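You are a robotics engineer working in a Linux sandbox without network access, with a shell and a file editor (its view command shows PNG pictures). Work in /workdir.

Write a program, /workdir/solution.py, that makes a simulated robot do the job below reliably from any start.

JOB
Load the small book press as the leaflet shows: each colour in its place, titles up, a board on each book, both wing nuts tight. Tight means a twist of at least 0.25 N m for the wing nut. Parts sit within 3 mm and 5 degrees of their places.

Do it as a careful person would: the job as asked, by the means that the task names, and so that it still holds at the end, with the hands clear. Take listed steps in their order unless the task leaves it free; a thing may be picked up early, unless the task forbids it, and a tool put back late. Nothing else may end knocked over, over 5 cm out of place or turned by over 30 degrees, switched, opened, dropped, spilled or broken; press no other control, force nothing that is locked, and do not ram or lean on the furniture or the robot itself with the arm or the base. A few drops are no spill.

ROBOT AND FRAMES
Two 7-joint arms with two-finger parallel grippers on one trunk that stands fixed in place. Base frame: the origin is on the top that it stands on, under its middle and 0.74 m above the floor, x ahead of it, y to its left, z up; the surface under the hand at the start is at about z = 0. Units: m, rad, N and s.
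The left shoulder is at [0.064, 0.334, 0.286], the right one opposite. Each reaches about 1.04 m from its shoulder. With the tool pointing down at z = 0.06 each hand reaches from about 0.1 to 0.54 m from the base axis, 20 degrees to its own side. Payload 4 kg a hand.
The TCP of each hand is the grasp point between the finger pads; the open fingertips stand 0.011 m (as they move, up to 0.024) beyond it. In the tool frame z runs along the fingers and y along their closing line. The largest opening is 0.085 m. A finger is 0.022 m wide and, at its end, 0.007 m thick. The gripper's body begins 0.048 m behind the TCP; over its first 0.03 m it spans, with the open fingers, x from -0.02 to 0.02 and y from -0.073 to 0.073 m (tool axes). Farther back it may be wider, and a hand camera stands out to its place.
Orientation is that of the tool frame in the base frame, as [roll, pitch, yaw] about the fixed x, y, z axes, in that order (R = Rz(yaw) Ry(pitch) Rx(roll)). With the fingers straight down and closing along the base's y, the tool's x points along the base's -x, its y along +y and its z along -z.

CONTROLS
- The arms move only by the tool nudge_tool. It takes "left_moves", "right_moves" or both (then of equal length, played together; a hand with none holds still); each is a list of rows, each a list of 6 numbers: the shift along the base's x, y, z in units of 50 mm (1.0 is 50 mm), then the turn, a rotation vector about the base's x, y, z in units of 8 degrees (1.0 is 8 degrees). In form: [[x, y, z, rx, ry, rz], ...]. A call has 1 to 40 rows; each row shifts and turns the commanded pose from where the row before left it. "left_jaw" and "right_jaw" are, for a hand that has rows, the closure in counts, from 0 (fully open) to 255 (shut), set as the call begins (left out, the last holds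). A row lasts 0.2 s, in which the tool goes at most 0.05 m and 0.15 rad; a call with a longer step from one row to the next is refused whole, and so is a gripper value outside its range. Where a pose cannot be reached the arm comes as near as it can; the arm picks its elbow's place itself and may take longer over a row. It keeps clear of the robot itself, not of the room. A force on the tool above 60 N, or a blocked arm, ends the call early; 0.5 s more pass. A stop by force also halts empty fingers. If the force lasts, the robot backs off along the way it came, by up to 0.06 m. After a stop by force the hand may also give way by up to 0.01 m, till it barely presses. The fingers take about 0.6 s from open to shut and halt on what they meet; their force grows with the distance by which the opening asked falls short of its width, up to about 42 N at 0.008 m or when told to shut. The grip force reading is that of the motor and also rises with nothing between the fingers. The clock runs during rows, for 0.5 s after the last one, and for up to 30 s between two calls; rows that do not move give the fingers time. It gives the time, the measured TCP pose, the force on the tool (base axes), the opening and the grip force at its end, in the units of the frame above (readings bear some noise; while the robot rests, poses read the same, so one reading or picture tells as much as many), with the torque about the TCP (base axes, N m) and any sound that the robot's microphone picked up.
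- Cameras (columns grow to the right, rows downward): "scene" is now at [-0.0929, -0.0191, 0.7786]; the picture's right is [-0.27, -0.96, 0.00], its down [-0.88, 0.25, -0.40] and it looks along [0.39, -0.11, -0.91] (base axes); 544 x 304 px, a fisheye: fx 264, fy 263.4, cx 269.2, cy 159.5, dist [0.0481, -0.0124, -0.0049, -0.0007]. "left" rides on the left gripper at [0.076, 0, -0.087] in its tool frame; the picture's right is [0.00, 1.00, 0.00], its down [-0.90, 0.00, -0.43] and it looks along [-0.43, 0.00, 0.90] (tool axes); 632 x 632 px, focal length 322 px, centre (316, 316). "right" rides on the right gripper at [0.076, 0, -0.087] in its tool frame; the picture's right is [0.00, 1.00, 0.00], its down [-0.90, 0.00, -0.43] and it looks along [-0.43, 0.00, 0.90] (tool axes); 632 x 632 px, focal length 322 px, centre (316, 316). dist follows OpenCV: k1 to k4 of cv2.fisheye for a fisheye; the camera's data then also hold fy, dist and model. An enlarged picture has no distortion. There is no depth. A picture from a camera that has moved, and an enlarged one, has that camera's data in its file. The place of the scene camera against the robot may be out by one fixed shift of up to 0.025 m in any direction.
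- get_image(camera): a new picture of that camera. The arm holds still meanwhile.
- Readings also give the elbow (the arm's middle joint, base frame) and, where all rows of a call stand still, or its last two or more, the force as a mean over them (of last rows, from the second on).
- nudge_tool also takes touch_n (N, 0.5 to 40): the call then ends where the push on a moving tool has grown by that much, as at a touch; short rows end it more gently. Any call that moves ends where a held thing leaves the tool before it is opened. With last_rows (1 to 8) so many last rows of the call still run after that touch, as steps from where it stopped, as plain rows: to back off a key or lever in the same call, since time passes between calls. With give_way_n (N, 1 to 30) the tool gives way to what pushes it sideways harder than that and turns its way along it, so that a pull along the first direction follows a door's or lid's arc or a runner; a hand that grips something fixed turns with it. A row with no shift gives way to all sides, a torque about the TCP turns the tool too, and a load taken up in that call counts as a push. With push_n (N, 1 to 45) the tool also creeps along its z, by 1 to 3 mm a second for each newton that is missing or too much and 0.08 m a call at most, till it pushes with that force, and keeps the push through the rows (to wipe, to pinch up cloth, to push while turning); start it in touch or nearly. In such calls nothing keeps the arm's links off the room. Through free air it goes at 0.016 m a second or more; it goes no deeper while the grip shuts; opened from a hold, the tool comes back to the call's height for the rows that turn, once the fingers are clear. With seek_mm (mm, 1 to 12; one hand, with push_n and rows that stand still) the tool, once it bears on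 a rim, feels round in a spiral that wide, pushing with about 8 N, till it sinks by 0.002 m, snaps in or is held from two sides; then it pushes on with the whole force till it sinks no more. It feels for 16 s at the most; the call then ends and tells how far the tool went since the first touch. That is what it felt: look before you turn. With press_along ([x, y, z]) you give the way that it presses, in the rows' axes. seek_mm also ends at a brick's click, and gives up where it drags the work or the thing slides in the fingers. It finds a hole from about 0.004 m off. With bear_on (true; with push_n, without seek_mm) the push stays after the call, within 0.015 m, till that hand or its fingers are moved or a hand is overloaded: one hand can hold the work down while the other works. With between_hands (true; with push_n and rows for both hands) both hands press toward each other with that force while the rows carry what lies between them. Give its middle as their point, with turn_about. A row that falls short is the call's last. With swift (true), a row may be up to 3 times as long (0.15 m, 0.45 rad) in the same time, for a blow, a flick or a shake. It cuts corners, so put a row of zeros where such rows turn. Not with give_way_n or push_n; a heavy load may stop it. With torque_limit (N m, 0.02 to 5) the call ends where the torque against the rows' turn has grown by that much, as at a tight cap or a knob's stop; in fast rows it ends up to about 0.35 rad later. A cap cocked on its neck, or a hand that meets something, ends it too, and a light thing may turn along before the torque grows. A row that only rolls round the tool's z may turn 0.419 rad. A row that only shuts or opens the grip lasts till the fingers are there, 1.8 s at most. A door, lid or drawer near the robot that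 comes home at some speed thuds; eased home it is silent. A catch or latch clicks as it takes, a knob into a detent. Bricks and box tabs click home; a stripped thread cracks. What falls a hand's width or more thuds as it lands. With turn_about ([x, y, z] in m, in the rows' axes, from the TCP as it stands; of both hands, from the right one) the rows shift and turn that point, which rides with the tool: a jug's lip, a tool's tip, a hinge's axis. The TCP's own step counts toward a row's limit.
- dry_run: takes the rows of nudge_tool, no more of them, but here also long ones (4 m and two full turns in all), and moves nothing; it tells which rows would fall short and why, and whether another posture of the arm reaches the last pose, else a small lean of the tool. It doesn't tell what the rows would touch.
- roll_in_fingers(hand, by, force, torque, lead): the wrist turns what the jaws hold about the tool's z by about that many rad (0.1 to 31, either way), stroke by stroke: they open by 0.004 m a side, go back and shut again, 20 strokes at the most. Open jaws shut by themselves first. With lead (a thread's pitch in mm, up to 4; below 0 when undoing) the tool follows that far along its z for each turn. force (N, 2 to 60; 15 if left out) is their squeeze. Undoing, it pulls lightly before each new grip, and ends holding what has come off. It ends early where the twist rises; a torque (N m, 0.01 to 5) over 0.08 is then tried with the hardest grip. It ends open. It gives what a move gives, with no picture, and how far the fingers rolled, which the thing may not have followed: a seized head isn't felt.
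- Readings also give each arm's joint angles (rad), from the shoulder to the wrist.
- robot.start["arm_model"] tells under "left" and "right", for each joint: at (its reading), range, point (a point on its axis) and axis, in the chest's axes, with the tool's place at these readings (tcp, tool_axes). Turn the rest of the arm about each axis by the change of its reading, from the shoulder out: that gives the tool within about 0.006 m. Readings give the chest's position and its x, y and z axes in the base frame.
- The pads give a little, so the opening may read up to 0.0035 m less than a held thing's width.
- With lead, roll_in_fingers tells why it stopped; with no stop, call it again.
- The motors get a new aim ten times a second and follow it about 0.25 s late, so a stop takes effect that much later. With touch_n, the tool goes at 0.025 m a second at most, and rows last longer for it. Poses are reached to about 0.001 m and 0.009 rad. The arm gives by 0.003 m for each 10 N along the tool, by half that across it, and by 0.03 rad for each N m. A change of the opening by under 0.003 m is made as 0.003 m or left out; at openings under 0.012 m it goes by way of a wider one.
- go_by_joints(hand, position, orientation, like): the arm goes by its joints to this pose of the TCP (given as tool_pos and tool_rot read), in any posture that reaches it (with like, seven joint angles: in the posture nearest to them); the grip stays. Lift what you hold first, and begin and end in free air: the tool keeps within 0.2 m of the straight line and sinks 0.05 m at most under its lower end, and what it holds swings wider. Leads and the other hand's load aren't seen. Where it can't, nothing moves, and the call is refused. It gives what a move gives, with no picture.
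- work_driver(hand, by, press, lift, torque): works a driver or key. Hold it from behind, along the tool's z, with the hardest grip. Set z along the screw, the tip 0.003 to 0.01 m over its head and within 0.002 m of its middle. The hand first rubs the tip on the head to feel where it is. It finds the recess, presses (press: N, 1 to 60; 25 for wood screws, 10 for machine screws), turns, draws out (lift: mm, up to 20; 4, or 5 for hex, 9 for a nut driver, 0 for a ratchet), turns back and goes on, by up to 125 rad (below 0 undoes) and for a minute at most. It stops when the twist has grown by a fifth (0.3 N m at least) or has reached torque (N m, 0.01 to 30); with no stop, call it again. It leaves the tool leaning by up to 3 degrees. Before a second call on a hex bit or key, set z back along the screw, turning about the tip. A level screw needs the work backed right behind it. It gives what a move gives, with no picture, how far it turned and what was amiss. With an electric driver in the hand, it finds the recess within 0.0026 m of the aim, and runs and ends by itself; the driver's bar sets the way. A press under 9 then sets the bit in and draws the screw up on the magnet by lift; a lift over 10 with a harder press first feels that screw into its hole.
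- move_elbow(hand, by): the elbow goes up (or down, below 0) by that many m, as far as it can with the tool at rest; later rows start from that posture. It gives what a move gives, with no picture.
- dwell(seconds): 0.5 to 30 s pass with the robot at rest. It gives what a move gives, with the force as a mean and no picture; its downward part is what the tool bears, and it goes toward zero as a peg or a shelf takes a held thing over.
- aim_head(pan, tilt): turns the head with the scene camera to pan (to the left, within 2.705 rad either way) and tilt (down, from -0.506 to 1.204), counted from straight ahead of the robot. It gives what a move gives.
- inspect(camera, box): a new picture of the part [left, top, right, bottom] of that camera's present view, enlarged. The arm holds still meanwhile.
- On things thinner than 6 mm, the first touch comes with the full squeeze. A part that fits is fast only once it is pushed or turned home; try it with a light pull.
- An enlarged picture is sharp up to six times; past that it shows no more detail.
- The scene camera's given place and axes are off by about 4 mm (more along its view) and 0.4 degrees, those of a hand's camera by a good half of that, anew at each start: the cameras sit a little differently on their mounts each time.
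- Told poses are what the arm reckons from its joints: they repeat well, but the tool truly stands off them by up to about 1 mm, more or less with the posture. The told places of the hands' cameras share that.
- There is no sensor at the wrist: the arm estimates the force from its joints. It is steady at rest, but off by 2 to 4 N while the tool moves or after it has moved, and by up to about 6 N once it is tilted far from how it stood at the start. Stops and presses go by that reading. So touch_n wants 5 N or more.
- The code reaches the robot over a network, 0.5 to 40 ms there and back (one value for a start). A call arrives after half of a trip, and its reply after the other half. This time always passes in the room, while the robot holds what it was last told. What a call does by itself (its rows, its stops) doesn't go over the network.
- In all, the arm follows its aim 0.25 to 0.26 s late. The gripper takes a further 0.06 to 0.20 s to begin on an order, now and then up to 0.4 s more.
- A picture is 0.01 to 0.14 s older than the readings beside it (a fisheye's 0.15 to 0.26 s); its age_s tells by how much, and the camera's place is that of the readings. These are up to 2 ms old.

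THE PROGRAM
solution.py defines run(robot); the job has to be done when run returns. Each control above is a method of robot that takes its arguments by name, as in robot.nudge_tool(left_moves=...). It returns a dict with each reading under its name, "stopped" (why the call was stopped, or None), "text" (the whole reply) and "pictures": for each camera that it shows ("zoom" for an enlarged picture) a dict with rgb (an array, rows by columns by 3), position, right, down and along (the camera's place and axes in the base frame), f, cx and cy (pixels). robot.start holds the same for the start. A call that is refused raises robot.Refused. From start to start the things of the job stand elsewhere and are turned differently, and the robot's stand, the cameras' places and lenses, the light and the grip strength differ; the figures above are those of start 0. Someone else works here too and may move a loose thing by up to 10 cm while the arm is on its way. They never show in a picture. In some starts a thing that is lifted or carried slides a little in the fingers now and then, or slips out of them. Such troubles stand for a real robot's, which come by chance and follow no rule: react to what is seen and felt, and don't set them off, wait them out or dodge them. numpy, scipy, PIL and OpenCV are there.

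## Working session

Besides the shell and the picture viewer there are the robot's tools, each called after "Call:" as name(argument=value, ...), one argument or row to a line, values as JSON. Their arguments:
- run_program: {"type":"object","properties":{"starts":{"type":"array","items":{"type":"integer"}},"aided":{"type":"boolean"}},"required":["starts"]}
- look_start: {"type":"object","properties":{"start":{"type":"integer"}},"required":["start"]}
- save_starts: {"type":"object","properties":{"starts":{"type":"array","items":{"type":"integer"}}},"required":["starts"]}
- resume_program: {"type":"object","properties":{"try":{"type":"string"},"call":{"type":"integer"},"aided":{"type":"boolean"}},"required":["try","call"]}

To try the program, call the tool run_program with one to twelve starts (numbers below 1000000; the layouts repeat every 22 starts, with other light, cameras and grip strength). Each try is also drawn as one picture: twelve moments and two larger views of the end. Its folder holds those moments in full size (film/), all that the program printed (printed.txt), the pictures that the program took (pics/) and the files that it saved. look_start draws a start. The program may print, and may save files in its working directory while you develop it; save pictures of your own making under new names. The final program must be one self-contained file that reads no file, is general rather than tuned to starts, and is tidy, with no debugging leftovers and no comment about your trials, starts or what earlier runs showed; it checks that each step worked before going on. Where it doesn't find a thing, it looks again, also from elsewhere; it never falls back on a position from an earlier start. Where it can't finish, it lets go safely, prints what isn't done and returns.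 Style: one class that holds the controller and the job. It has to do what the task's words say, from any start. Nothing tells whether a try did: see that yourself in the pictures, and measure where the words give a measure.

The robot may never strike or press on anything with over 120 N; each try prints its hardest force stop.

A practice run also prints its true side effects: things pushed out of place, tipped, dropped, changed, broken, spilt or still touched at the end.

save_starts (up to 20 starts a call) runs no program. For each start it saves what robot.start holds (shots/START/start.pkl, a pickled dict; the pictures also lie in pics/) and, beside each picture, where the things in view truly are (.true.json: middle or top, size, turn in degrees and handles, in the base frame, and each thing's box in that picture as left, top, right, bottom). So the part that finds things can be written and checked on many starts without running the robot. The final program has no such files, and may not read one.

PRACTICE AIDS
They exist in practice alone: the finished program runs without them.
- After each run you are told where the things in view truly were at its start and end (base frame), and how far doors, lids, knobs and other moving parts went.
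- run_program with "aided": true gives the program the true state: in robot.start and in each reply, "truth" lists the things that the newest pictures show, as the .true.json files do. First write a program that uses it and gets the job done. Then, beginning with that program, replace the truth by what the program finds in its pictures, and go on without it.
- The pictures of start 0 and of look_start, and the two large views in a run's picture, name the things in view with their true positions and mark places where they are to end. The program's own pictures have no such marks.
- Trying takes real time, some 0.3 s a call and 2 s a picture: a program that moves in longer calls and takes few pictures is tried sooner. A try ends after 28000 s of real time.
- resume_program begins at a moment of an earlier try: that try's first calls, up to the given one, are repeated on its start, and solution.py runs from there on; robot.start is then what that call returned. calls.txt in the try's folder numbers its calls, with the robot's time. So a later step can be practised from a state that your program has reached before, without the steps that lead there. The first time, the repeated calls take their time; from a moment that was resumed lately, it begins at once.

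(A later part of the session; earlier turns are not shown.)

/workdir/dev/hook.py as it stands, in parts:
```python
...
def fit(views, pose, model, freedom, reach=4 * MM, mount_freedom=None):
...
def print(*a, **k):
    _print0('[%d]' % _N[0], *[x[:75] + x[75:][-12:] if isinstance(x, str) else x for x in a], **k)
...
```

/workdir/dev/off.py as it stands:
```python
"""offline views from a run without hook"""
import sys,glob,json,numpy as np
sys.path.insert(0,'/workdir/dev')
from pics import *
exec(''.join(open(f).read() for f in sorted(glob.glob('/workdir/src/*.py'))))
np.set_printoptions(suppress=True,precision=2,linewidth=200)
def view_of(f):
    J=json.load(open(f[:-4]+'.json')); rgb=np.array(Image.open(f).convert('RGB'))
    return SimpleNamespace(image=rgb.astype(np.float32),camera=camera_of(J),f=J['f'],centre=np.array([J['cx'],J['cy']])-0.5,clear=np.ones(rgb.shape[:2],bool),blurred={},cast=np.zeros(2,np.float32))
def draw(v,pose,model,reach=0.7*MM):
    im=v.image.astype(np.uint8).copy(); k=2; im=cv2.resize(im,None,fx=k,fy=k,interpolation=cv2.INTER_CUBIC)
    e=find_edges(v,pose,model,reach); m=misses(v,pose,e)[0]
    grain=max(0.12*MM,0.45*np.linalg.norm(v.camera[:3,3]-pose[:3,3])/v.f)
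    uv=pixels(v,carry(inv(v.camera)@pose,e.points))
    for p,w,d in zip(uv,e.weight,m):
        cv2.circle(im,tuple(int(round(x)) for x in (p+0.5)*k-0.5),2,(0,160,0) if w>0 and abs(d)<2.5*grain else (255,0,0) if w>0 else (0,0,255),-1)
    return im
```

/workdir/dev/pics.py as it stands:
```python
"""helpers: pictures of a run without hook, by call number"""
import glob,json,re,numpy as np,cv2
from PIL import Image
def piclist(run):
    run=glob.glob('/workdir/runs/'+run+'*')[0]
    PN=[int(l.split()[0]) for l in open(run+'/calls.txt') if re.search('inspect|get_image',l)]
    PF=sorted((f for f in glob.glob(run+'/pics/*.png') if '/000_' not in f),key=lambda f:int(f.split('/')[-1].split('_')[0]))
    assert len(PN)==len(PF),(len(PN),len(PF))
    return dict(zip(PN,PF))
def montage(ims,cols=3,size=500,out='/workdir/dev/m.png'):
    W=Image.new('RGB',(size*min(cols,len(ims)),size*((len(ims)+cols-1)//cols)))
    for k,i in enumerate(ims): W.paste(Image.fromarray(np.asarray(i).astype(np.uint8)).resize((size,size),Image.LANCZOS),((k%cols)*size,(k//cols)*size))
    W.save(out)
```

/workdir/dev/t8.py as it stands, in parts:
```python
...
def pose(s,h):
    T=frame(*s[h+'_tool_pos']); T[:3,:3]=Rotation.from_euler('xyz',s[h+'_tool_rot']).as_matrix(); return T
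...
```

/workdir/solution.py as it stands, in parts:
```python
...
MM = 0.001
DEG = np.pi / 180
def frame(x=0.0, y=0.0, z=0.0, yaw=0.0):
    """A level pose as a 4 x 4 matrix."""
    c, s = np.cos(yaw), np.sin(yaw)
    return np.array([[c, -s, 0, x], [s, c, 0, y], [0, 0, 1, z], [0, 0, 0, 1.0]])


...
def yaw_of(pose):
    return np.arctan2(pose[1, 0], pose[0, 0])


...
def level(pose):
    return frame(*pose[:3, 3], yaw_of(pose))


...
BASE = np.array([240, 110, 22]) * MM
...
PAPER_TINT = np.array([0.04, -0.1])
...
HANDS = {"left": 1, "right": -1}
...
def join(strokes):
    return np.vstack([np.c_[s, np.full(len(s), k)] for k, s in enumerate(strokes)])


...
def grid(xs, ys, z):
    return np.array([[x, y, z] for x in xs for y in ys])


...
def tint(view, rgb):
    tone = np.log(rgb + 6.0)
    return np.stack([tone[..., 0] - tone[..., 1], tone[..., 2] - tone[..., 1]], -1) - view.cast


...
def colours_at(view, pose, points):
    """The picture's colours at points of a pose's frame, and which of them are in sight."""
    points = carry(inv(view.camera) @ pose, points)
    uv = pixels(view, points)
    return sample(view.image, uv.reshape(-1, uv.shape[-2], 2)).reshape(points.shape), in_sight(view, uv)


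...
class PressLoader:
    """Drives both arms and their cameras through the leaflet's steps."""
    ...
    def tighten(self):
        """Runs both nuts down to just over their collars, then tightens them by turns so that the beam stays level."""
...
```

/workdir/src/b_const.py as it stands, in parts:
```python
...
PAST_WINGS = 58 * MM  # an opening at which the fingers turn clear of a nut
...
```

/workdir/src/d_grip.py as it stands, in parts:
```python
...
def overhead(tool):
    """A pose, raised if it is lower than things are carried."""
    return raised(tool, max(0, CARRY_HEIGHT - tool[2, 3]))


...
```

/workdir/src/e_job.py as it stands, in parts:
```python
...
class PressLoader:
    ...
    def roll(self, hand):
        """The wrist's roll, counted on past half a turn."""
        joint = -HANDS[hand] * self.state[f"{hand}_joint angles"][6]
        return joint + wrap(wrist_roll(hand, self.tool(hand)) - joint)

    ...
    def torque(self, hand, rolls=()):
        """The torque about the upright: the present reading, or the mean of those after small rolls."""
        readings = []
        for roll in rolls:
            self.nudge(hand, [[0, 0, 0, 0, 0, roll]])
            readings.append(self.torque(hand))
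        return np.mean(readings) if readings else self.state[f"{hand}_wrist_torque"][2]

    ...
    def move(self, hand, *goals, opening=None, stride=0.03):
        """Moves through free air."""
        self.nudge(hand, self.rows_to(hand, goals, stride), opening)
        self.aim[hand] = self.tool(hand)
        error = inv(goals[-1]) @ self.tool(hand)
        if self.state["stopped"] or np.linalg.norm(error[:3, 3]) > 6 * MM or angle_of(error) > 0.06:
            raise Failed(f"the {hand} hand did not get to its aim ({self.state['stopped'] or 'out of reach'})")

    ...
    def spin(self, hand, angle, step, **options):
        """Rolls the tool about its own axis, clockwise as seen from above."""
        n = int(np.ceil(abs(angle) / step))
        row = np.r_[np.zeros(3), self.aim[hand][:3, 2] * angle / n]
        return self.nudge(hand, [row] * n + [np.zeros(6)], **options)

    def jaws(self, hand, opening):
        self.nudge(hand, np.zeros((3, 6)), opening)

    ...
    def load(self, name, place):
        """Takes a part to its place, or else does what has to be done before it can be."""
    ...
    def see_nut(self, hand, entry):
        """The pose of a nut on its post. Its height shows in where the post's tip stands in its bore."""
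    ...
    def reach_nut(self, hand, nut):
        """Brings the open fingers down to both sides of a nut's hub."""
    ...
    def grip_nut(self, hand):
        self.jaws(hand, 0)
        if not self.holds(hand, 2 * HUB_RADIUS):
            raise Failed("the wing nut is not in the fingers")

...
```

View /workdir/dev/m.png

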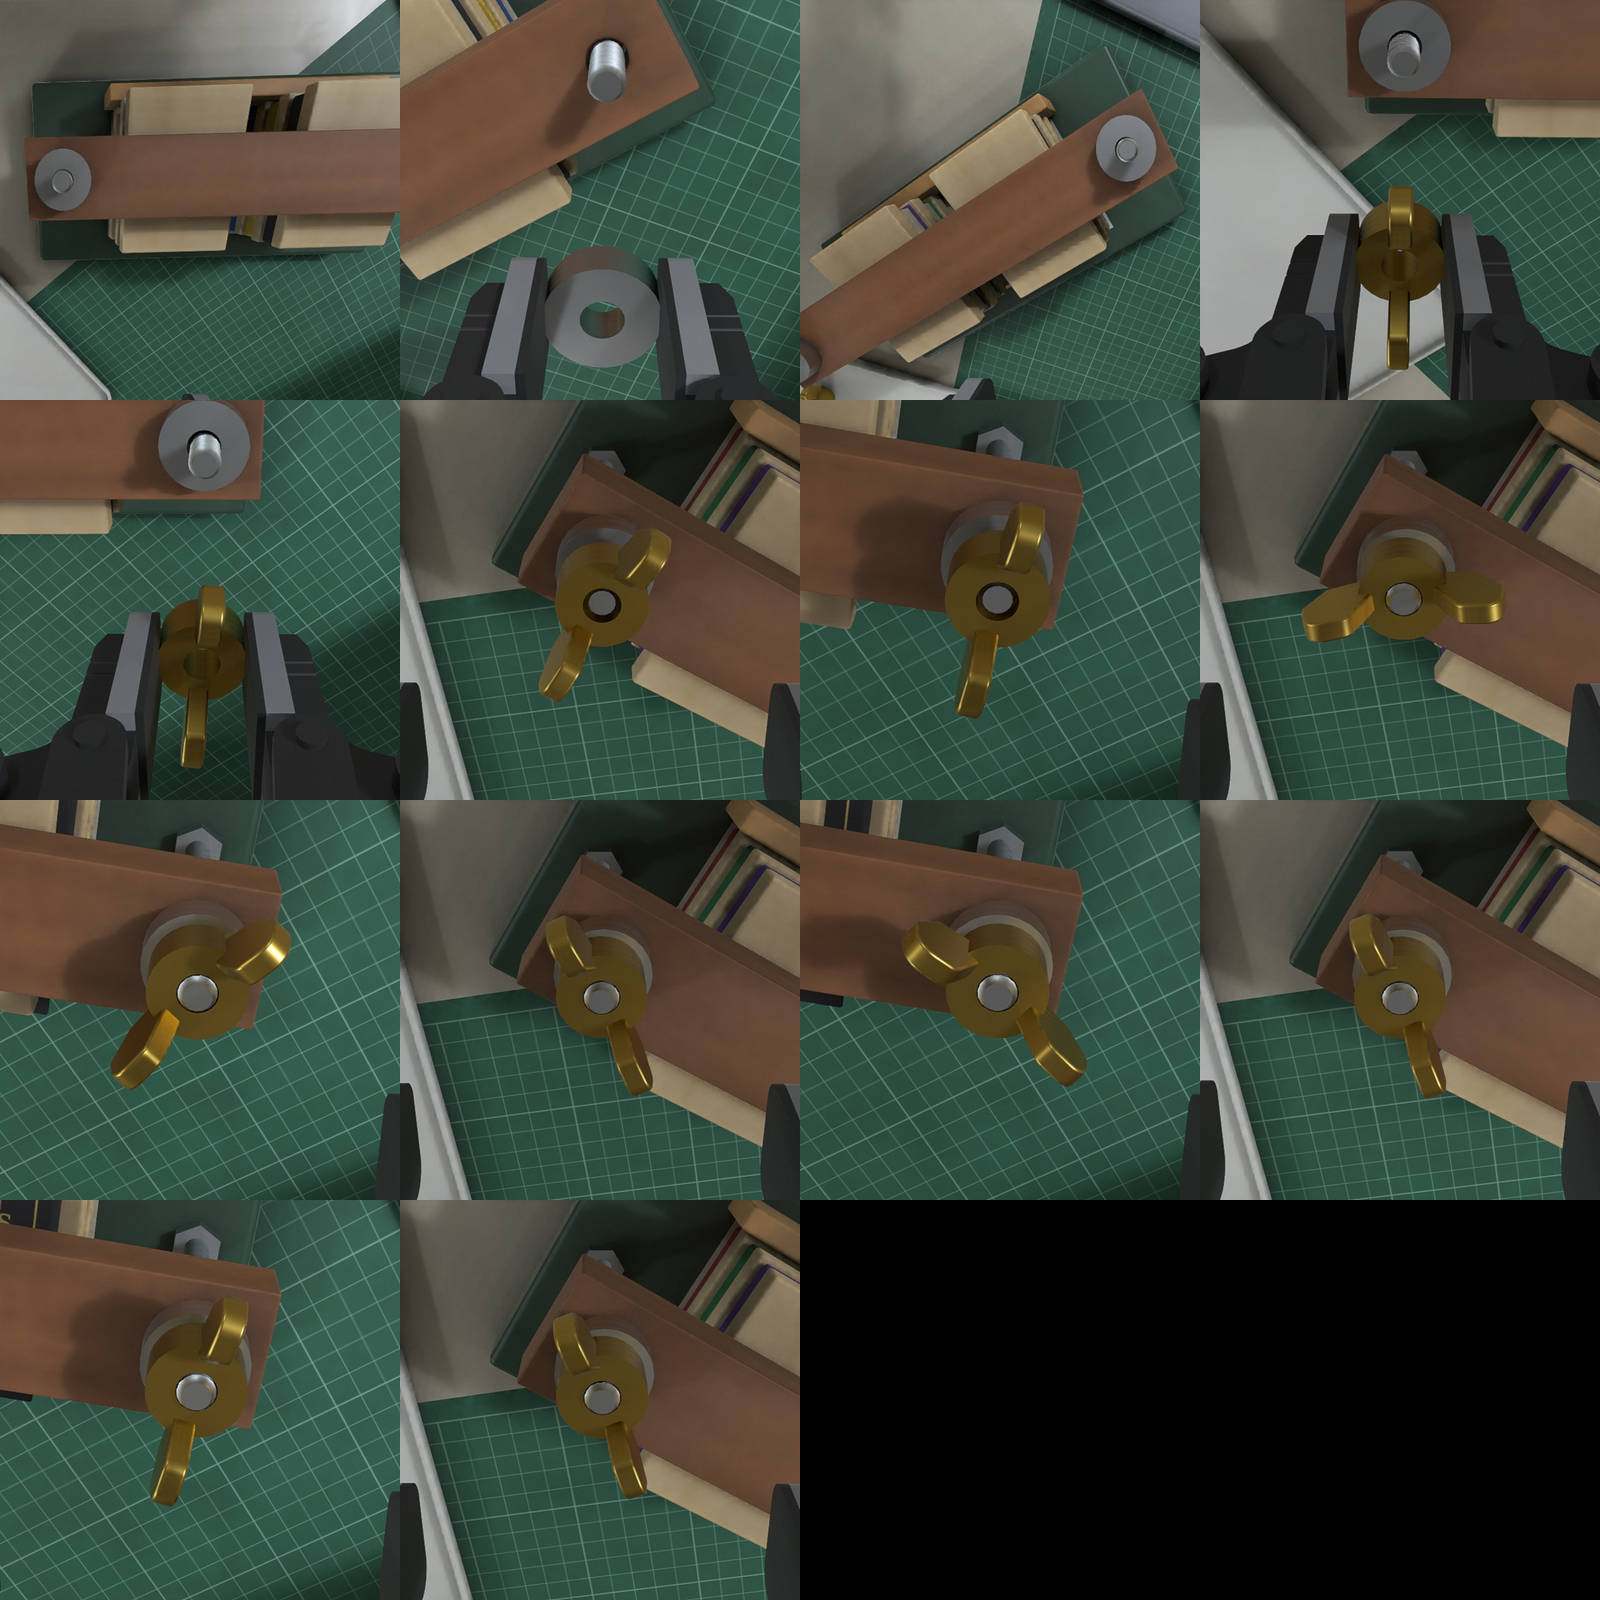

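```bash
cd /workdir && python - <<'E'
from PIL import Image
ims=[Image.open('runs/043_start67/film/'+f).convert('RGB') for f in ('07_726s.png','08_895s.png','09_1047s.png','10_1286s.png')]
print(ims[0].size)
w,h=ims[0].size
k=800/w
W=Image.new('RGB',(1600,int(2*h*k)))
for i,im in enumerate(ims): W.paste(im.resize((800,int(h*k)),Image.LANCZOS),((i%2)*800,(i//2)*int(h*k)))
W.save('dev/m.png')
E
cat dev/mkres.py; cat dev/rep.py | head -40; awk '$4!="nudge_tool" && $1>400' runs/043_start67/calls.txt | tr '\n' '|'
```

```text
(640, 400)
"""mkres.py RUN CALL [exp.py]: solution.py that resumes from the snapshot taken at that call"""
import sys,pickle,glob,base64,zlib,os
run=glob.glob('/workdir/runs/'+sys.argv[1]+'*')[0]
D=pickle.load(open(run+'/log.pkl','rb'))
if len(sys.argv)<3:
    print([(k[1],v) for k,v in D['snap'].items() if isinstance(k,tuple)]); sys.exit()
n=int(sys.argv[2])
src=''.join(open(f).read() for f in sorted(glob.glob('/workdir/src/*.py')))+open('/workdir/dev/hook.py').read()
src+='\nimport base64 as _b, zlib as _z\n_S=%r\n'%base64.b64encode(zlib.compress(D['snap'][n])).decode()
src+='''
def _restore(robot):
    x=PressLoader.__new__(PressLoader); x.robot,x.state=robot,robot.start
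    vars(x).update(_pickle.loads(_z.decompress(_b.b64decode(_S)))); _N[0]=%d
    return x
def _run0(robot):
    _restore(robot).work()
'''%n
if len(sys.argv)>3: src+=open(sys.argv[3]).read()
open('/workdir/solution.py','w').write(src)
"""rep.py RUN [call numbers]: overlays of the fits made on those pictures; without numbers lists the calls"""
import sys,pickle,glob,numpy as np,cv2
np.set_printoptions(suppress=True,precision=1)
from PIL import Image,ImageDraw
run=glob.glob('/workdir/runs/'+sys.argv[1]+'*')[0]
D=pickle.load(open(run+'/log.pkl','rb'))
args=sys.argv[2:]
if args and args[0]=='l':
    a,b=int(args[1]),int(args[2])
    for n,name,k,r in D['log']:
        if not a<=n<=b: continue
        if name=='nudge_tool' and isinstance(r,dict):
            h='left' if 'left_moves' in k else 'right'; m=np.array(k[h+'_moves']); t=m.sum(0)
            print(n,h[0],len(m),'d',np.round(t[:3]*50,1),np.round(t[3:]*8,1),{x:y for x,y in k.items() if 'moves' not in x},'->',np.round(np.array(r[h+'_tool_pos'])*1000,1),np.round(np.degrees(r[h+'_tool_rot']),1),'w%.1f'%(r[h+'_grip_width']*1000),'F',r[h+'_contact_force'],'T',r[h+'_wrist_torque'],r['stopped'] or '')
        else: print(n,name,k if len(str(k))<200 else '',r if isinstance(r,str) else '')
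    sys.exit()
size=632; cols=2
if args[0].startswith('c'): cols=int(args[0][1:]); size=min(632,1500//cols); args=args[1:]
ims=[]
PN=[e[0] for e in D['log'] if e[1] in('inspect','get_image')]; PF=sorted((f for f in glob.glob(run+'/pics/*.png') if '/000_' not in f),key=lambda f:int(f.split('/')[-1].split('_')[0]))
if len(PN)!=len(PF): print('picture count differs',len(PN),len(PF)); PF=PF[-len(PN):]
for n in map(int,args):
    if n not in PN: print('no picture',n); continue
    f=[PF[PN.index(n)]]
    im=np.array(Image.open(f[0]).convert('RGB')); txt=str(n)
    F=[x for x in D['fits'] if x['n']==n]
    if F:
        c=np.unpackbits(F[-1]['clear'])[:im.shape[0]*im.shape[1]].reshape(im.shape[:2])
        cs,_=cv2.findContours(1-c,cv2.RETR_LIST,cv2.CHAIN_APPROX_NONE); cv2.drawContours(im,cs,-1,(255,120,0),1)
    for x in F:
        for p,m,w in zip(x['uv'],x['miss'],x['weight']):
            cv2.circle(im,tuple(np.rint(p).astype(int).tolist()),1,(0,255,0) if w>0 and abs(m)<0.0004 else (255,0,255),-1)
        txt+=' %s %.2f'%(x['model'][:6],x['support'])
    i=Image.fromarray(im).resize((size,size*im.shape[0]//im.shape[1]),Image.LANCZOS); ImageDraw.Draw(i).text((3,3),txt[:90],fill=(255,255,0)); ims.append(i)
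W=Image.new('RGB',(size*min(cols,len(ims)),size*((len(ims)+cols-1)//cols)))
for k,i in enumerate(ims): W.paste(i,((k%cols)*size,(k//cols)*size))
W.save('/workdir/dev/m.png')
405 740.3 s inspect|406 741.1 s dry_run|410 751.0 s inspect|413 756.4 s inspect|418 764.5 s inspect|470 867.5 s dry_run|474 876.0 s inspect|477 881.4 s inspect|482 891.8 s inspect|536 1001.4 s inspect|574 1080.7 s inspect|609 1147.9 s inspect|659 1204.5 s inspect|706 1257.0 s inspect|740 1293.3 s inspect|793 1349.6 s inspect|822 1380.9 s inspect|859 1420.9 s inspect|887 1457.8 s go_by_joints|
```

View /workdir/dev/m.png

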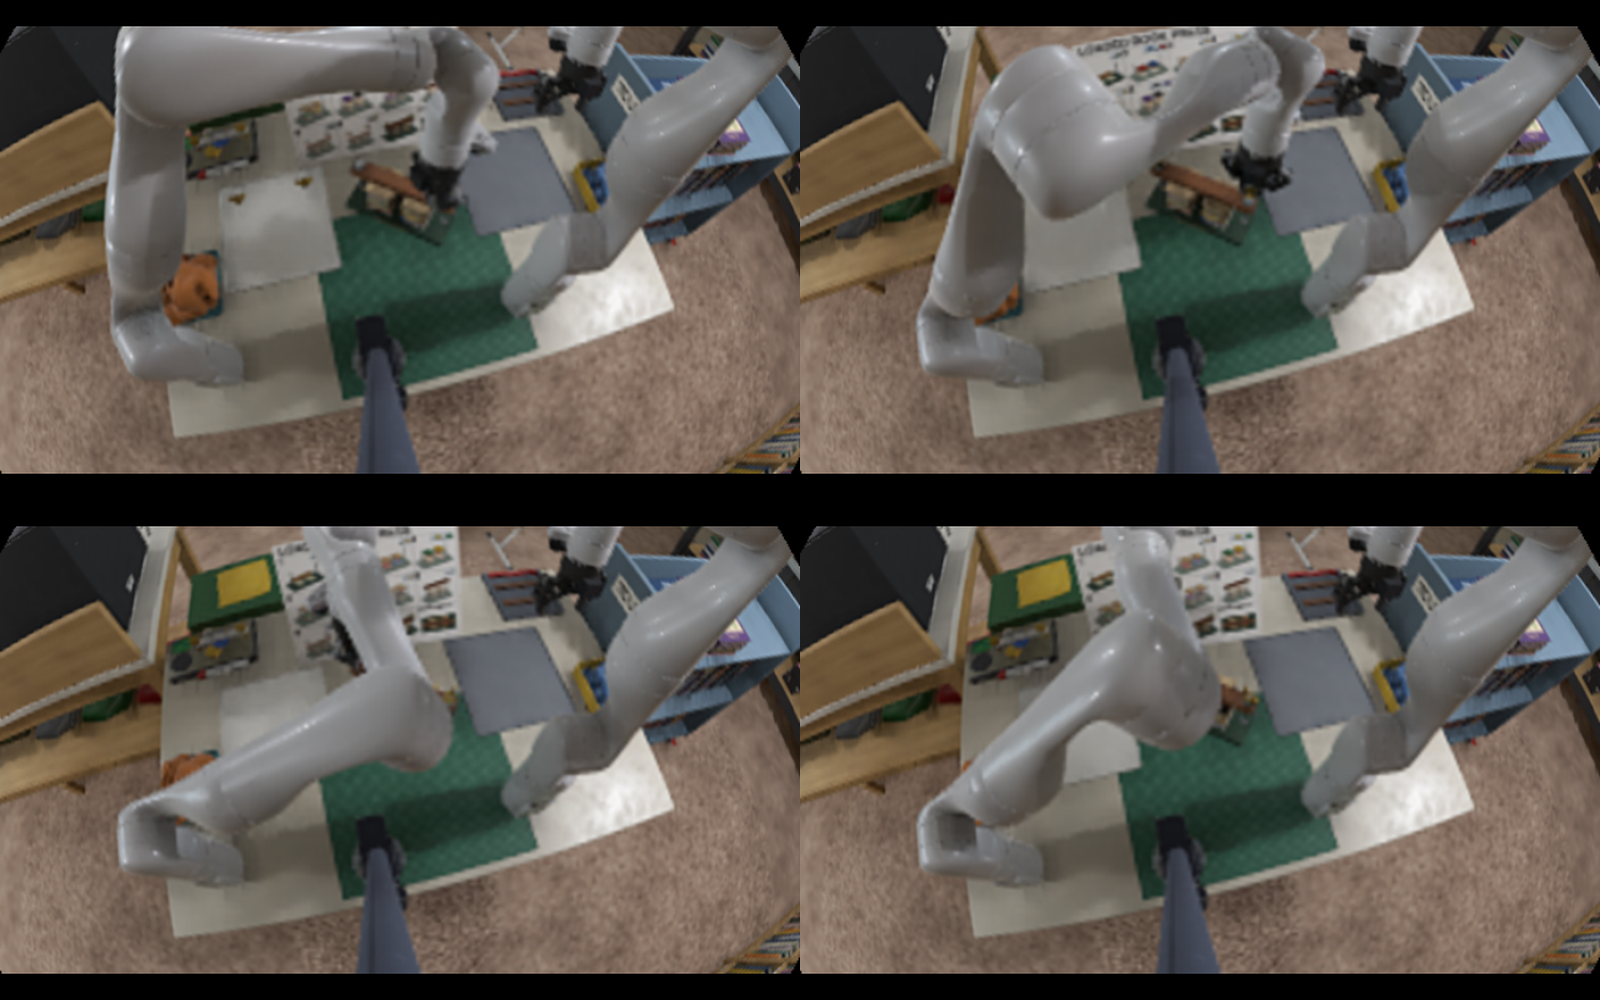

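```bash
cd /workdir && cat > dev/mkres2.py <<'E'
"""mkres2.py RUN exp.py: solution.py that resumes a run without hook; calibration is redone offline from its pictures"""
exec(open('/workdir/dev/off.py').read())
import pickle,base64,zlib
name=sys.argv[1]; xy=tuple(map(float,sys.argv[2].split(',')))
run=glob.glob('/workdir/runs/'+name+'*')[0]
P=piclist(name); cs=sorted(P)
ins=[c for c in cs if 'zoom' in P[c]][:8]
S=dict(mend={},press={},cast={},mount={},lens={})
for hand,cc in (('left',ins[:4]),('right',ins[4:])):
    views=[view_of(P[c]) for c in cc]
    f=fit(views,frame(xy[0],xy[1],0,xy[2]*DEG),patches_model,[0.01,0.01,0.001,0.002,0.002,0.1],6*MM,mount_freedom=[0.002]*3+[0.003]*3)
    print(hand,f.support,f.pose[:3,3]*1e3,yaw_of(f.pose)/DEG,f.mend[:3,3]*1e3)
    S['mend'][hand]=f.mend; S['press'][hand]=level(f.pose)
    paper = grid(np.array([-55, -42, -30, 30, 42, 55]) * MM, np.array([-25, -10, 5]) * MM, BASE[2])
    S['cast'][hand]=(np.median(np.vstack([tint(v, colours_at(v, f.pose, paper)[0]) for v in views]),0)-PAPER_TINT).astype(np.float32)
src=''.join(open(f).read() for f in sorted(glob.glob('/workdir/src/*.py')))+open('/workdir/dev/hook.py').read()
src+='\nimport base64 as _b, zlib as _z\n_S=%r\n'%base64.b64encode(zlib.compress(pickle.dumps(S))).decode()
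src+='''
def _restore(robot,loaded,n):
    S=_pickle.loads(_z.decompress(_b.b64decode(_S)))
    robot.start=dict(robot.start); robot.start['pictures']={h:robot.get_image(camera=h)['pictures'][h] for h in HANDS}
    x=PressLoader(robot); x.mend,x.press,x.cast=S['mend'],S['press'],S['cast']
    x.loaded,x.todo=x.todo[:loaded],x.todo[loaded:]
    x.area=np.array([0.25,-0.5]),np.array([0.46,0.26]); x.spots=[(frame(0.32,0.17,0.003),np.array([0.2,0.2,0.02]))]
    _N[0]=n
    return x
'''
src+=open(sys.argv[3]).read()
open('/workdir/solution.py','w').write(src)
E
cat > dev/x1.py <<'E'
def _run0(robot):
    x=_restore(robot,17,533)
    robot.get_image(camera='scene')
    x.tighten()
E
python dev/mkres2.py 043_start67 0.328,-0.129,-129 dev/x1.py
```

```text
left 0.997716894977169 [ 328.92 -128.15   -0.09] -129.14119532544865 [ 0.33 -1.81 -1.35]
right 0.9638263665594855 [ 327.97 -128.89    0.77] -128.89092070305387 [ 0.96 -1.48  2.7 ]
```

Call:
resume_program(
  try="043_start67",
  call=534,
  aided=true,
)

```text
start 67: the program ran to its end; ended at 1469 s after 389 calls; force stops 0; side effects: none; picture: runs/044_start67/film.png
truly, at the start (base frame, m): small book press middle [0.328, -0.129, 0.066], turned -129.0 degrees; miniature book middle [0.37, 0.17, 0.011], turned -88.0 degrees; pressing board middle [0.272, -0.328, 0.009], turned -92.0 degrees; miniature book middle [0.272, 0.252, 0.011], turned -93.0 degrees; pressing board middle [0.272, -0.41, 0.009], turned -89.0 degrees; miniature book middle [0.272, 0.088, 0.011], turned -89.0 degrees; pressing board middle [0.272, -0.492, 0.009], turned -87.0 degrees; miniature book middle [0.37, 0.088, 0.011], turned -88.0 degrees; pressing board middle [0.37, -0.328, 0.009], turned -92.0 degrees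; miniature book middle [0.272, 0.17, 0.011], turned -93.0 degrees; pressing board middle [0.37, -0.41, 0.009], turned -89.0 degrees; miniature book middle [0.37, 0.252, 0.011], turned -89.0 degrees; pressing board middle [0.37, -0.492, 0.009], turned -87.0 degrees; press beam middle [0.453, -0.41, 0.013], turned -90.0 degrees; steel collar middle [0.45, 0.195, 0.009], turned -90.0 degrees; steel collar middle [0.45, 0.145, 0.009], turned -90.0 degrees
truly, at the end (base frame, m): small book press middle [0.328, -0.129, 0.066], turned -129.0 degrees; miniature book middle [0.355, -0.096, 0.029], turned -129.0 degrees; pressing board middle [0.356, -0.096, 0.086], turned -129.0 degrees; miniature book middle [0.302, -0.162, 0.029], turned -129.0 degrees; pressing board middle [0.303, -0.162, 0.04], turned -129.0 degrees; miniature book middle [0.355, -0.096, 0.052], turned -129.0 degrees; pressing board middle [0.356, -0.097, 0.063], turned -129.0 degrees; miniature book middle [0.302, -0.162, 0.052], turned -129.0 degrees; pressing board middle [0.302, -0.162, 0.063], turned -129.0 degrees; miniature book middle [0.355, -0.096, 0.075], turned -129.0 degrees; pressing board middle [0.306, -0.163, 0.086], turned -128.0 degrees; miniature book middle [0.303, -0.162, 0.075], turned -129.0 degrees; pressing board middle [0.356, -0.096, 0.04], turned -129.0 degrees; press beam middle [0.329, -0.129, 0.1], turned 51.0 degrees; steel collar middle [0.265, -0.208, 0.113], turned -130.0 degrees; steel collar middle [0.393, -0.05, 0.113], turned -100.0 degrees
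g3.0@137 | g2.8@133 | g0.4@164 | T0.17 | g-0.3@34 | T0.30 | g-0.1@62 | T0.55 | g-0.3@129 | T0.34 | g-0.0@42 | T0.70 | g-0.6@65 | T0.50 | g0.1@42 | T0.89 least confirms []
calls 920 cpu 5
```

```bash
cd /workdir && cat > dev/tl.py <<'E'
import sys,pickle,glob,numpy as np
np.set_printoptions(suppress=True,precision=2,linewidth=200,sign=' ',floatmode='fixed')
D=pickle.load(open(glob.glob('/workdir/runs/'+sys.argv[1]+'*')[0]+'/log.pkl','rb'))
k=0
for n,name,a,r in D['log']:
    if isinstance(r,dict) and 'truth' in r:
        T=r['truth']; T=T['things'] if isinstance(T,dict) else T
        k+=1
        if k in (3,4,5): print(n,name,[(t['name'],np.round(t['centre'],4).tolist()) for t in T][:20]); print(T[0]) 
print(k,len(D['log']))
E
python dev/tl.py 044
```

```text
534 get_image [('small book press', [0.328, -0.129, 0.066]), ('miniature book', [0.355, -0.096, 0.029]), ('pressing board', [0.356, -0.096, 0.086]), ('miniature book', [0.302, -0.162, 0.029]), ('pressing board', [0.303, -0.162, 0.04]), ('miniature book', [0.355, -0.096, 0.052]), ('pressing board', [0.355, -0.097, 0.063]), ('miniature book', [0.302, -0.162, 0.052]), ('pressing board', [0.302, -0.162, 0.063]), ('miniature book', [0.355, -0.096, 0.075]), ('pressing board', [0.303, -0.162, 0.086]), ('miniature book', [0.302, -0.161, 0.075]), ('pressing board', [0.356, -0.096, 0.04]), ('press beam', [0.329, -0.129, 0.099]), ('steel collar', [0.265, -0.208, 0.113]), ('wing nut', [0.392, -0.049, 0.133])]
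{'name': 'small book press', 'centre': [0.328, -0.129, 0.066], 'size': [0.24, 0.11, 0.132], 'yaw': -129.0, 'tilt': 0, 'foot_top_z': [0.0, 0.132]}
535 nudge_tool [('small book press', [0.328, -0.129, 0.066]), ('miniature book', [0.355, -0.096, 0.029]), ('pressing board', [0.356, -0.096, 0.086]), ('miniature book', [0.302, -0.162, 0.029]), ('pressing board', [0.303, -0.162, 0.04]), ('miniature book', [0.355, -0.096, 0.052]), ('pressing board', [0.355, -0.097, 0.063]), ('miniature book', [0.302, -0.162, 0.052]), ('pressing board', [0.302, -0.162, 0.063]), ('miniature book', [0.355, -0.096, 0.075]), ('pressing board', [0.303, -0.162, 0.086]), ('miniature book', [0.302, -0.161, 0.075]), ('pressing board', [0.356, -0.096, 0.04]), ('press beam', [0.329, -0.129, 0.099]), ('steel collar', [0.265, -0.208, 0.113]), ('wing nut', [0.392, -0.049, 0.133])]
{'name': 'small book press', 'centre': [0.328, -0.129, 0.066], 'size': [0.24, 0.11, 0.132], 'yaw': -129.0, 'tilt': 0, 'foot_top_z': [0.0, 0.132]}
536 inspect [('small book press', [0.328, -0.129, 0.066]), ('miniature book', [0.355, -0.096, 0.029]), ('pressing board', [0.356, -0.096, 0.086]), ('miniature book', [0.302, -0.162, 0.029]), ('pressing board', [0.303, -0.162, 0.04]), ('miniature book', [0.355, -0.096, 0.052]), ('pressing board', [0.355, -0.097, 0.063]), ('miniature book', [0.302, -0.162, 0.052]), ('pressing board', [0.302, -0.162, 0.063]), ('miniature book', [0.355, -0.096, 0.075]), ('pressing board', [0.303, -0.162, 0.086]), ('miniature book', [0.302, -0.161, 0.075]), ('pressing board', [0.356, -0.096, 0.04]), ('press beam', [0.329, -0.129, 0.099]), ('steel collar', [0.265, -0.208, 0.113]), ('steel collar', [0.393, -0.05, 0.113])]
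{'name': 'small book press', 'centre': [0.328, -0.129, 0.066], 'size': [0.24, 0.11, 0.132], 'yaw': -129.0, 'tilt': 0, 'foot_top_z': [0.0, 0.132]}
389 389
```

```bash
cd /workdir && cat > dev/tl.py <<'E'
import sys,pickle,glob,numpy as np
np.set_printoptions(suppress=True,precision=2,linewidth=200,sign=' ',floatmode='fixed')
D=pickle.load(open(glob.glob('/workdir/runs/'+sys.argv[1]+'*')[0]+'/log.pkl','rb'))
last=None
for n,name,a,r in D['log']:
    if isinstance(r,dict) and 'truth' in r:
        T=r['truth']; T=T['things'] if isinstance(T,dict) else T
        tops=sorted([(tuple(np.rint(np.array(t['centre'])*1e3).astype(int).tolist()),t['yaw'],t['tilt']) for t in T if t['name'] in('pressing board','press beam') and t['centre'][2]>0.08])
        what=''
        if name=='nudge_tool':
            h='left' if 'left_moves' in a else 'right'; m=np.array(a[h+'_moves']); t=m.sum(0)
            what='%s d%s rz%.0f %s p%s w%.0f F%s T%.2f'%(h[0],np.rint(t[:3]*50).astype(int),t[5]*8,{x[-5:]:y for x,y in a.items() if 'moves' not in x},np.rint(np.array(r[h+'_tool_pos'])*1e3).astype(int),r[h+'_grip_width']*1e3,np.rint(r[h+'_contact_force']).astype(int),r[h+'_wrist_torque'][2])
        if (tops!=last and len(tops)==3) or name=='inspect': print(n,'%.0f'%r['clock'],name[:3],tops if tops!=last else '',what)
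        if len(tops)==3: last=tops
E
python dev/tl.py 044
```

```text
Traceback (most recent call last):
  File "/workdir/dev/tl.py", line 13, in <module>
    if (tops!=last and len(tops)==3) or name=='inspect': print(n,'%.0f'%r['clock'],name[:3],tops if tops!=last else '',what)
                                                                        ~^^^^^^^^^
KeyError: 'clock'
```

```bash
cd /workdir && sed -i "s/r\['clock'\]/r.get('clock',0)/" dev/tl.py && python dev/tl.py 044
```

```text
1 0 get [((303, -162, 86), -129.0, 0), ((329, -129, 99), 51.0, 0), ((356, -96, 86), -129.0, 0)] 
536 0 ins  
552 1029 nud [((303, -162, 86), -129.0, 0), ((329, -129, 100), 51.0, 0), ((356, -96, 86), -129.0, 0)] l d[ 0  0  0] rz-180 {'limit': 0.75} p[392 -50 147] w21 F[-3 -2  2] T0.00
577 0 ins  
609 0 ins  
639 1177 nud [((304, -162, 86), -129.0, 0), ((329, -129, 100), 51.0, 0), ((356, -96, 86), -129.0, 0)] l d[ 0  0  0] rz-3 {} p[392 -50 146] w21 F[ 0 -2 -1] T-0.08
656 1192 nud [((305, -161, 86), -129.0, 0), ((329, -129, 100), 51.0, 0), ((356, -96, 86), -129.0, 0)] l d[ 0  0  0] rz0 {} p[392 -50 146] w21 F[-2  0 -1] T0.16
662 0 ins  
684 1225 nud [((306, -161, 86), -129.0, 0), ((329, -129, 100), 51.0, 0), ((356, -96, 86), -129.0, 0)] l d[ 0  0  0] rz-3 {} p[ 265 -208  145] w21 F[ 2  0 -1] T0.09
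711 1250 nud [((306, -162, 86), -129.0, 0), ((329, -129, 100), 51.0, 0), ((356, -96, 86), -129.0, 0)] l d[ 0  0  0] rz0 {} p[ 264 -209  144] w20 F[-2 -2  0] T0.16
717 0 ins  
734 1277 nud [((306, -162, 86), -128.0, 0), ((329, -129, 100), 51.0, 0), ((356, -96, 86), -129.0, 0)] l d[ 0  0  0] rz-3 {} p[393 -49 145] w21 F[-3  3  0] T0.19
751 1293 nud [((306, -163, 86), -128.0, 0), ((329, -129, 100), 51.0, 0), ((356, -96, 86), -129.0, 0)] l d[ 0  0  0] rz-2 {} p[393 -49 145] w22 F[-1 -1 -1] T0.70
761 0 ins  
821 0 ins  
852 0 ins  
885 0 ins  
```

```bash
cd /workdir && cat > solution.py <<'E'
import numpy as np
def tops(r):
    T=r['truth']; T=T['things'] if isinstance(T,dict) else T
    return sorted([(tuple(np.rint(np.array(t['centre'])*1e3).astype(int).tolist()),t['yaw']) for t in T if t['centre'][2]>0.07 and t['name'] in('pressing board','miniature book') and t['centre'][0]<0.34])
def run(robot):
    print(tops(robot.get_image(camera='scene')))
    for k in range(8):
        r=robot.dwell(seconds=15); print(r['clock'],tops(r))
E
```

```text
(no output)
```

Call:
resume_program(
  try="043_start67",
  call=659,
  aided=true,
)

```text
start 67: the program ran to its end; ended at 1329 s after 9 calls; force stops 0; side effects: none; picture: runs/045_start67/film.png
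truly, at the start (base frame, m): small book press middle [0.328, -0.129, 0.066], turned -129.0 degrees; miniature book middle [0.37, 0.17, 0.011], turned -88.0 degrees; pressing board middle [0.272, -0.328, 0.009], turned -92.0 degrees; miniature book middle [0.272, 0.252, 0.011], turned -93.0 degrees; pressing board middle [0.272, -0.41, 0.009], turned -89.0 degrees; miniature book middle [0.272, 0.088, 0.011], turned -89.0 degrees; pressing board middle [0.272, -0.492, 0.009], turned -87.0 degrees; miniature book middle [0.37, 0.088, 0.011], turned -88.0 degrees; pressing board middle [0.37, -0.328, 0.009], turned -92.0 degrees; miniature book middle [0.272, 0.17, 0.011], turned -93.0 degrees; pressing board middle [0.37, -0.41, 0.009], turned -89.0 degrees; miniature book middle [0.37, 0.252, 0.011], turned -89.0 degrees; pressing board middle [0.37, -0.492, 0.009], turned -87.0 degrees; press beam middle [0.453, -0.41, 0.013], turned -90.0 degrees; steel collar middle [0.45, 0.195, 0.009], turned -90.0 degrees; steel collar middle [0.45, 0.145, 0.009], turned -90.0 degrees
truly, at the end (base frame, m): small book press middle [0.328, -0.129, 0.066], turned -129.0 degrees; miniature book middle [0.355, -0.096, 0.029], turned -129.0 degrees; pressing board middle [0.356, -0.096, 0.086], turned -129.0 degrees; miniature book middle [0.302, -0.162, 0.029], turned -129.0 degrees; pressing board middle [0.303, -0.162, 0.04], turned -129.0 degrees; miniature book middle [0.355, -0.096, 0.052], turned -129.0 degrees; pressing board middle [0.355, -0.096, 0.063], turned -129.0 degrees; miniature book middle [0.302, -0.162, 0.052], turned -129.0 degrees; pressing board middle [0.303, -0.162, 0.063], turned -129.0 degrees; miniature book middle [0.355, -0.096, 0.075],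 turned -129.0 degrees; pressing board middle [0.309, -0.16, 0.086], turned -129.0 degrees; miniature book middle [0.302, -0.161, 0.075], turned -129.0 degrees; pressing board middle [0.356, -0.096, 0.04], turned -129.0 degrees; press beam middle [0.328, -0.129, 0.1], turned 51.0 degrees; steel collar middle [0.265, -0.208, 0.113], turned -129.0 degrees; wing nut middle [0.392, -0.049, 0.13], turned -163.0 degrees
[((302, -161, 75), -129.0), ((309, -160, 86), -129.0)]
1220.1 [((302, -161, 75), -129.0), ((309, -160, 86), -129.0)]
1235.7 [((302, -161, 75), -129.0), ((309, -160, 86), -129.0)]
1251.2 [((302, -161, 75), -129.0), ((309, -160, 86), -129.0)]
1266.7 [((302, -161, 75), -129.0), ((309, -160, 86), -129.0)]
1282.3 [((302, -161, 75), -129.0), ((309, -160, 86), -129.0)]
1297.8 [((302, -161, 75), -129.0), ((309, -160, 86), -129.0)]
1313.3 [((302, -161, 75), -129.0), ((309, -160, 86), -129.0)]
1328.9 [((302, -161, 75), -129.0), ((309, -160, 86), -129.0)]
```

```bash
cd /workdir && cat > dev/x2.py <<'E'
def tops(r):
    T=r['truth']; T=T['things'] if isinstance(T,dict) else T
    return sorted([(tuple(np.rint(np.array(t['centre'])*1e3).astype(int).tolist()),t['yaw']) for t in T if t['centre'][2]>0.07 and t['name'] in('pressing board','miniature book') and t['centre'][0]<0.34])
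def _run0(robot):
    x=_restore(robot,17,659); h='left'
    def show(tag): 
        r=robot.get_image(camera='scene'); print(tag,'%.0f'%x.state['clock'],tops(r))
    def wait(tag):
        for k in range(2): x.state=robot.dwell(seconds=20); show(tag)
    x.state=robot.dwell(seconds=1); show('start')
    for e in (x.loaded[-1],x.loaded[-2]):
        nut=x.see_nut(h,e); x.reach_nut(h,nut); wait('around')
        x.grip_nut(h); wait('gripped')
        for k in range(2):
            for j in range(6): x.spin(h,0.06,0.06); x.spin(h,-0.06,0.06)
            show('wiggled')
        x.jaws(h,PAST_WINGS); x.move(h,overhead(x.aim[h]),stride=0.02); show('left it')
E
python dev/mkres2.py 043_start67 0.328,-0.129,-129 dev/x2.py
```

```text
left 0.997716894977169 [ 328.92 -128.15   -0.09] -129.14119532544865 [ 0.33 -1.81 -1.35]
right 0.9638263665594855 [ 327.97 -128.89    0.77] -128.89092070305387 [ 0.96 -1.48  2.7 ]
```

Call:
resume_program(
  try="043_start67",
  call=659,
  aided=true,
)

```text
start 67: the program ran to its end; ended at 1445 s after 92 calls; force stops 0; side effects: none; picture: runs/046_start67/film.png
truly, at the start (base frame, m): small book press middle [0.328, -0.129, 0.066], turned -129.0 degrees; miniature book middle [0.37, 0.17, 0.011], turned -88.0 degrees; pressing board middle [0.272, -0.328, 0.009], turned -92.0 degrees; miniature book middle [0.272, 0.252, 0.011], turned -93.0 degrees; pressing board middle [0.272, -0.41, 0.009], turned -89.0 degrees; miniature book middle [0.272, 0.088, 0.011], turned -89.0 degrees; pressing board middle [0.272, -0.492, 0.009], turned -87.0 degrees; miniature book middle [0.37, 0.088, 0.011], turned -88.0 degrees; pressing board middle [0.37, -0.328, 0.009], turned -92.0 degrees; miniature book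 middle [0.272, 0.17, 0.011], turned -93.0 degrees; pressing board middle [0.37, -0.41, 0.009], turned -89.0 degrees; miniature book middle [0.37, 0.252, 0.011], turned -89.0 degrees; pressing board middle [0.37, -0.492, 0.009], turned -87.0 degrees; press beam middle [0.453, -0.41, 0.013], turned -90.0 degrees; steel collar middle [0.45, 0.195, 0.009], turned -90.0 degrees; steel collar middle [0.45, 0.145, 0.009], turned -90.0 degrees
truly, at the end (base frame, m): small book press middle [0.328, -0.129, 0.066], turned -129.0 degrees; miniature book middle [0.355, -0.096, 0.029], turned -129.0 degrees; pressing board middle [0.356, -0.096, 0.086], turned -129.0 degrees; miniature book middle [0.302, -0.162, 0.029], turned -129.0 degrees; pressing board middle [0.303, -0.162, 0.04], turned -129.0 degrees; miniature book middle [0.355, -0.096, 0.052], turned -129.0 degrees; pressing board middle [0.355, -0.096, 0.063], turned -129.0 degrees; miniature book middle [0.302, -0.162, 0.052], turned -129.0 degrees; pressing board middle [0.303, -0.162, 0.063], turned -129.0 degrees; miniature book middle [0.355, -0.096, 0.075], turned -129.0 degrees; pressing board middle [0.321, -0.158, 0.086], turned -130.0 degrees; miniature book middle [0.304, -0.161, 0.075], turned -129.0 degrees; pressing board middle [0.356, -0.096, 0.04], turned -129.0 degrees; press beam middle [0.329, -0.129, 0.1], turned 51.0 degrees; steel collar middle [0.265, -0.208, 0.113], turned -129.0 degrees; steel collar middle [0.393, -0.05, 0.113], turned -99.0 degrees
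[661] start 1206 [((302, -161, 75), -129.0), ((309, -160, 86), -129.0)]
[668] around 1235 [((302, -161, 75), -129.0), ((309, -160, 86), -129.0)]
[670] around 1256 [((302, -161, 75), -129.0), ((309, -160, 86), -129.0)]
[673] gripped 1278 [((303, -161, 75), -129.0), ((312, -160, 86), -129.0)]
[675] gripped 1298 [((303, -161, 75), -129.0), ((315, -159, 86), -129.0)]
[688] wiggled 1310 [((303, -161, 75), -129.0), ((316, -159, 86), -130.0)]
[701] wiggled 1321 [((303, -161, 75), -129.0), ((316, -159, 86), -130.0)]
[704] left it 1324 [((303, -161, 75), -129.0), ((316, -159, 86), -130.0)]
[713] around 1356 [((303, -161, 75), -129.0), ((316, -159, 86), -130.0)]
[715] around 1377 [((303, -161, 75), -129.0), ((316, -159, 86), -130.0)]
[718] gripped 1399 [((304, -161, 75), -129.0), ((319, -158, 86), -130.0)]
[720] gripped 1420 [((304, -161, 75), -129.0), ((320, -158, 86), -130.0)]
[733] wiggled 1431 [((304, -161, 75), -129.0), ((321, -158, 86), -130.0)]
[746] wiggled 1442 [((304, -161, 75), -129.0), ((321, -158, 86), -130.0)]
[749] left it 1445 [((304, -161, 75), -129.0), ((321, -158, 86), -130.0)]
g0.2@105 | g-0.3@17 least confirms []
calls 749 cpu 1
```

```bash
cd /workdir && cat > dev/x3.py <<'E'
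def tops(r):
    T=r['truth']; T=T['things'] if isinstance(T,dict) else T
    return ' '.join('%d,%d'%tuple(np.rint(np.array(t['centre'][:2])*1e3)) for t in sorted(T,key=lambda t:(t['centre'][0]>0.335,-t['centre'][2])) if t['centre'][2]>0.07 and t['name'] in('pressing board','miniature book'))
def _run0(robot):
    x=_restore(robot,17,609); h='left'
    def show(tag): 
        r=robot.get_image(camera='scene'); print(tag,'%.0f'%x.state['clock'],tops(r))
    x.state=robot.dwell(seconds=1); show('start')
    for e in (x.loaded[-2],x.loaded[-1])*2:
        nut=x.see_nut(h,e); x.reach_nut(h,nut)
        idle=x.torque(h,[0.03,-0.03]*3)
        x.grip_nut(h); a=0
        for k in range(7):
            x.state=robot.dwell(seconds=25); t=x.torque(h)-idle; show('%s %.1f T%.2f'%(_NOTES[-1],a,t))
            if t>0.6 or x.roll(h)<-2: break
            x.spin(h,0.45,0.05,torque_limit=0.5); a+=0.45
        x.jaws(h,PAST_WINGS); x.move(h,overhead(x.aim[h]),stride=0.02)
E
python dev/mkres2.py 043_start67 0.328,-0.129,-129 dev/x3.py
```

```text
left 0.997716894977169 [ 328.92 -128.15   -0.09] -129.14119532544865 [ 0.33 -1.81 -1.35]
right 0.9638263665594855 [ 327.97 -128.89    0.77] -128.89092070305387 [ 0.96 -1.48  2.7 ]
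```

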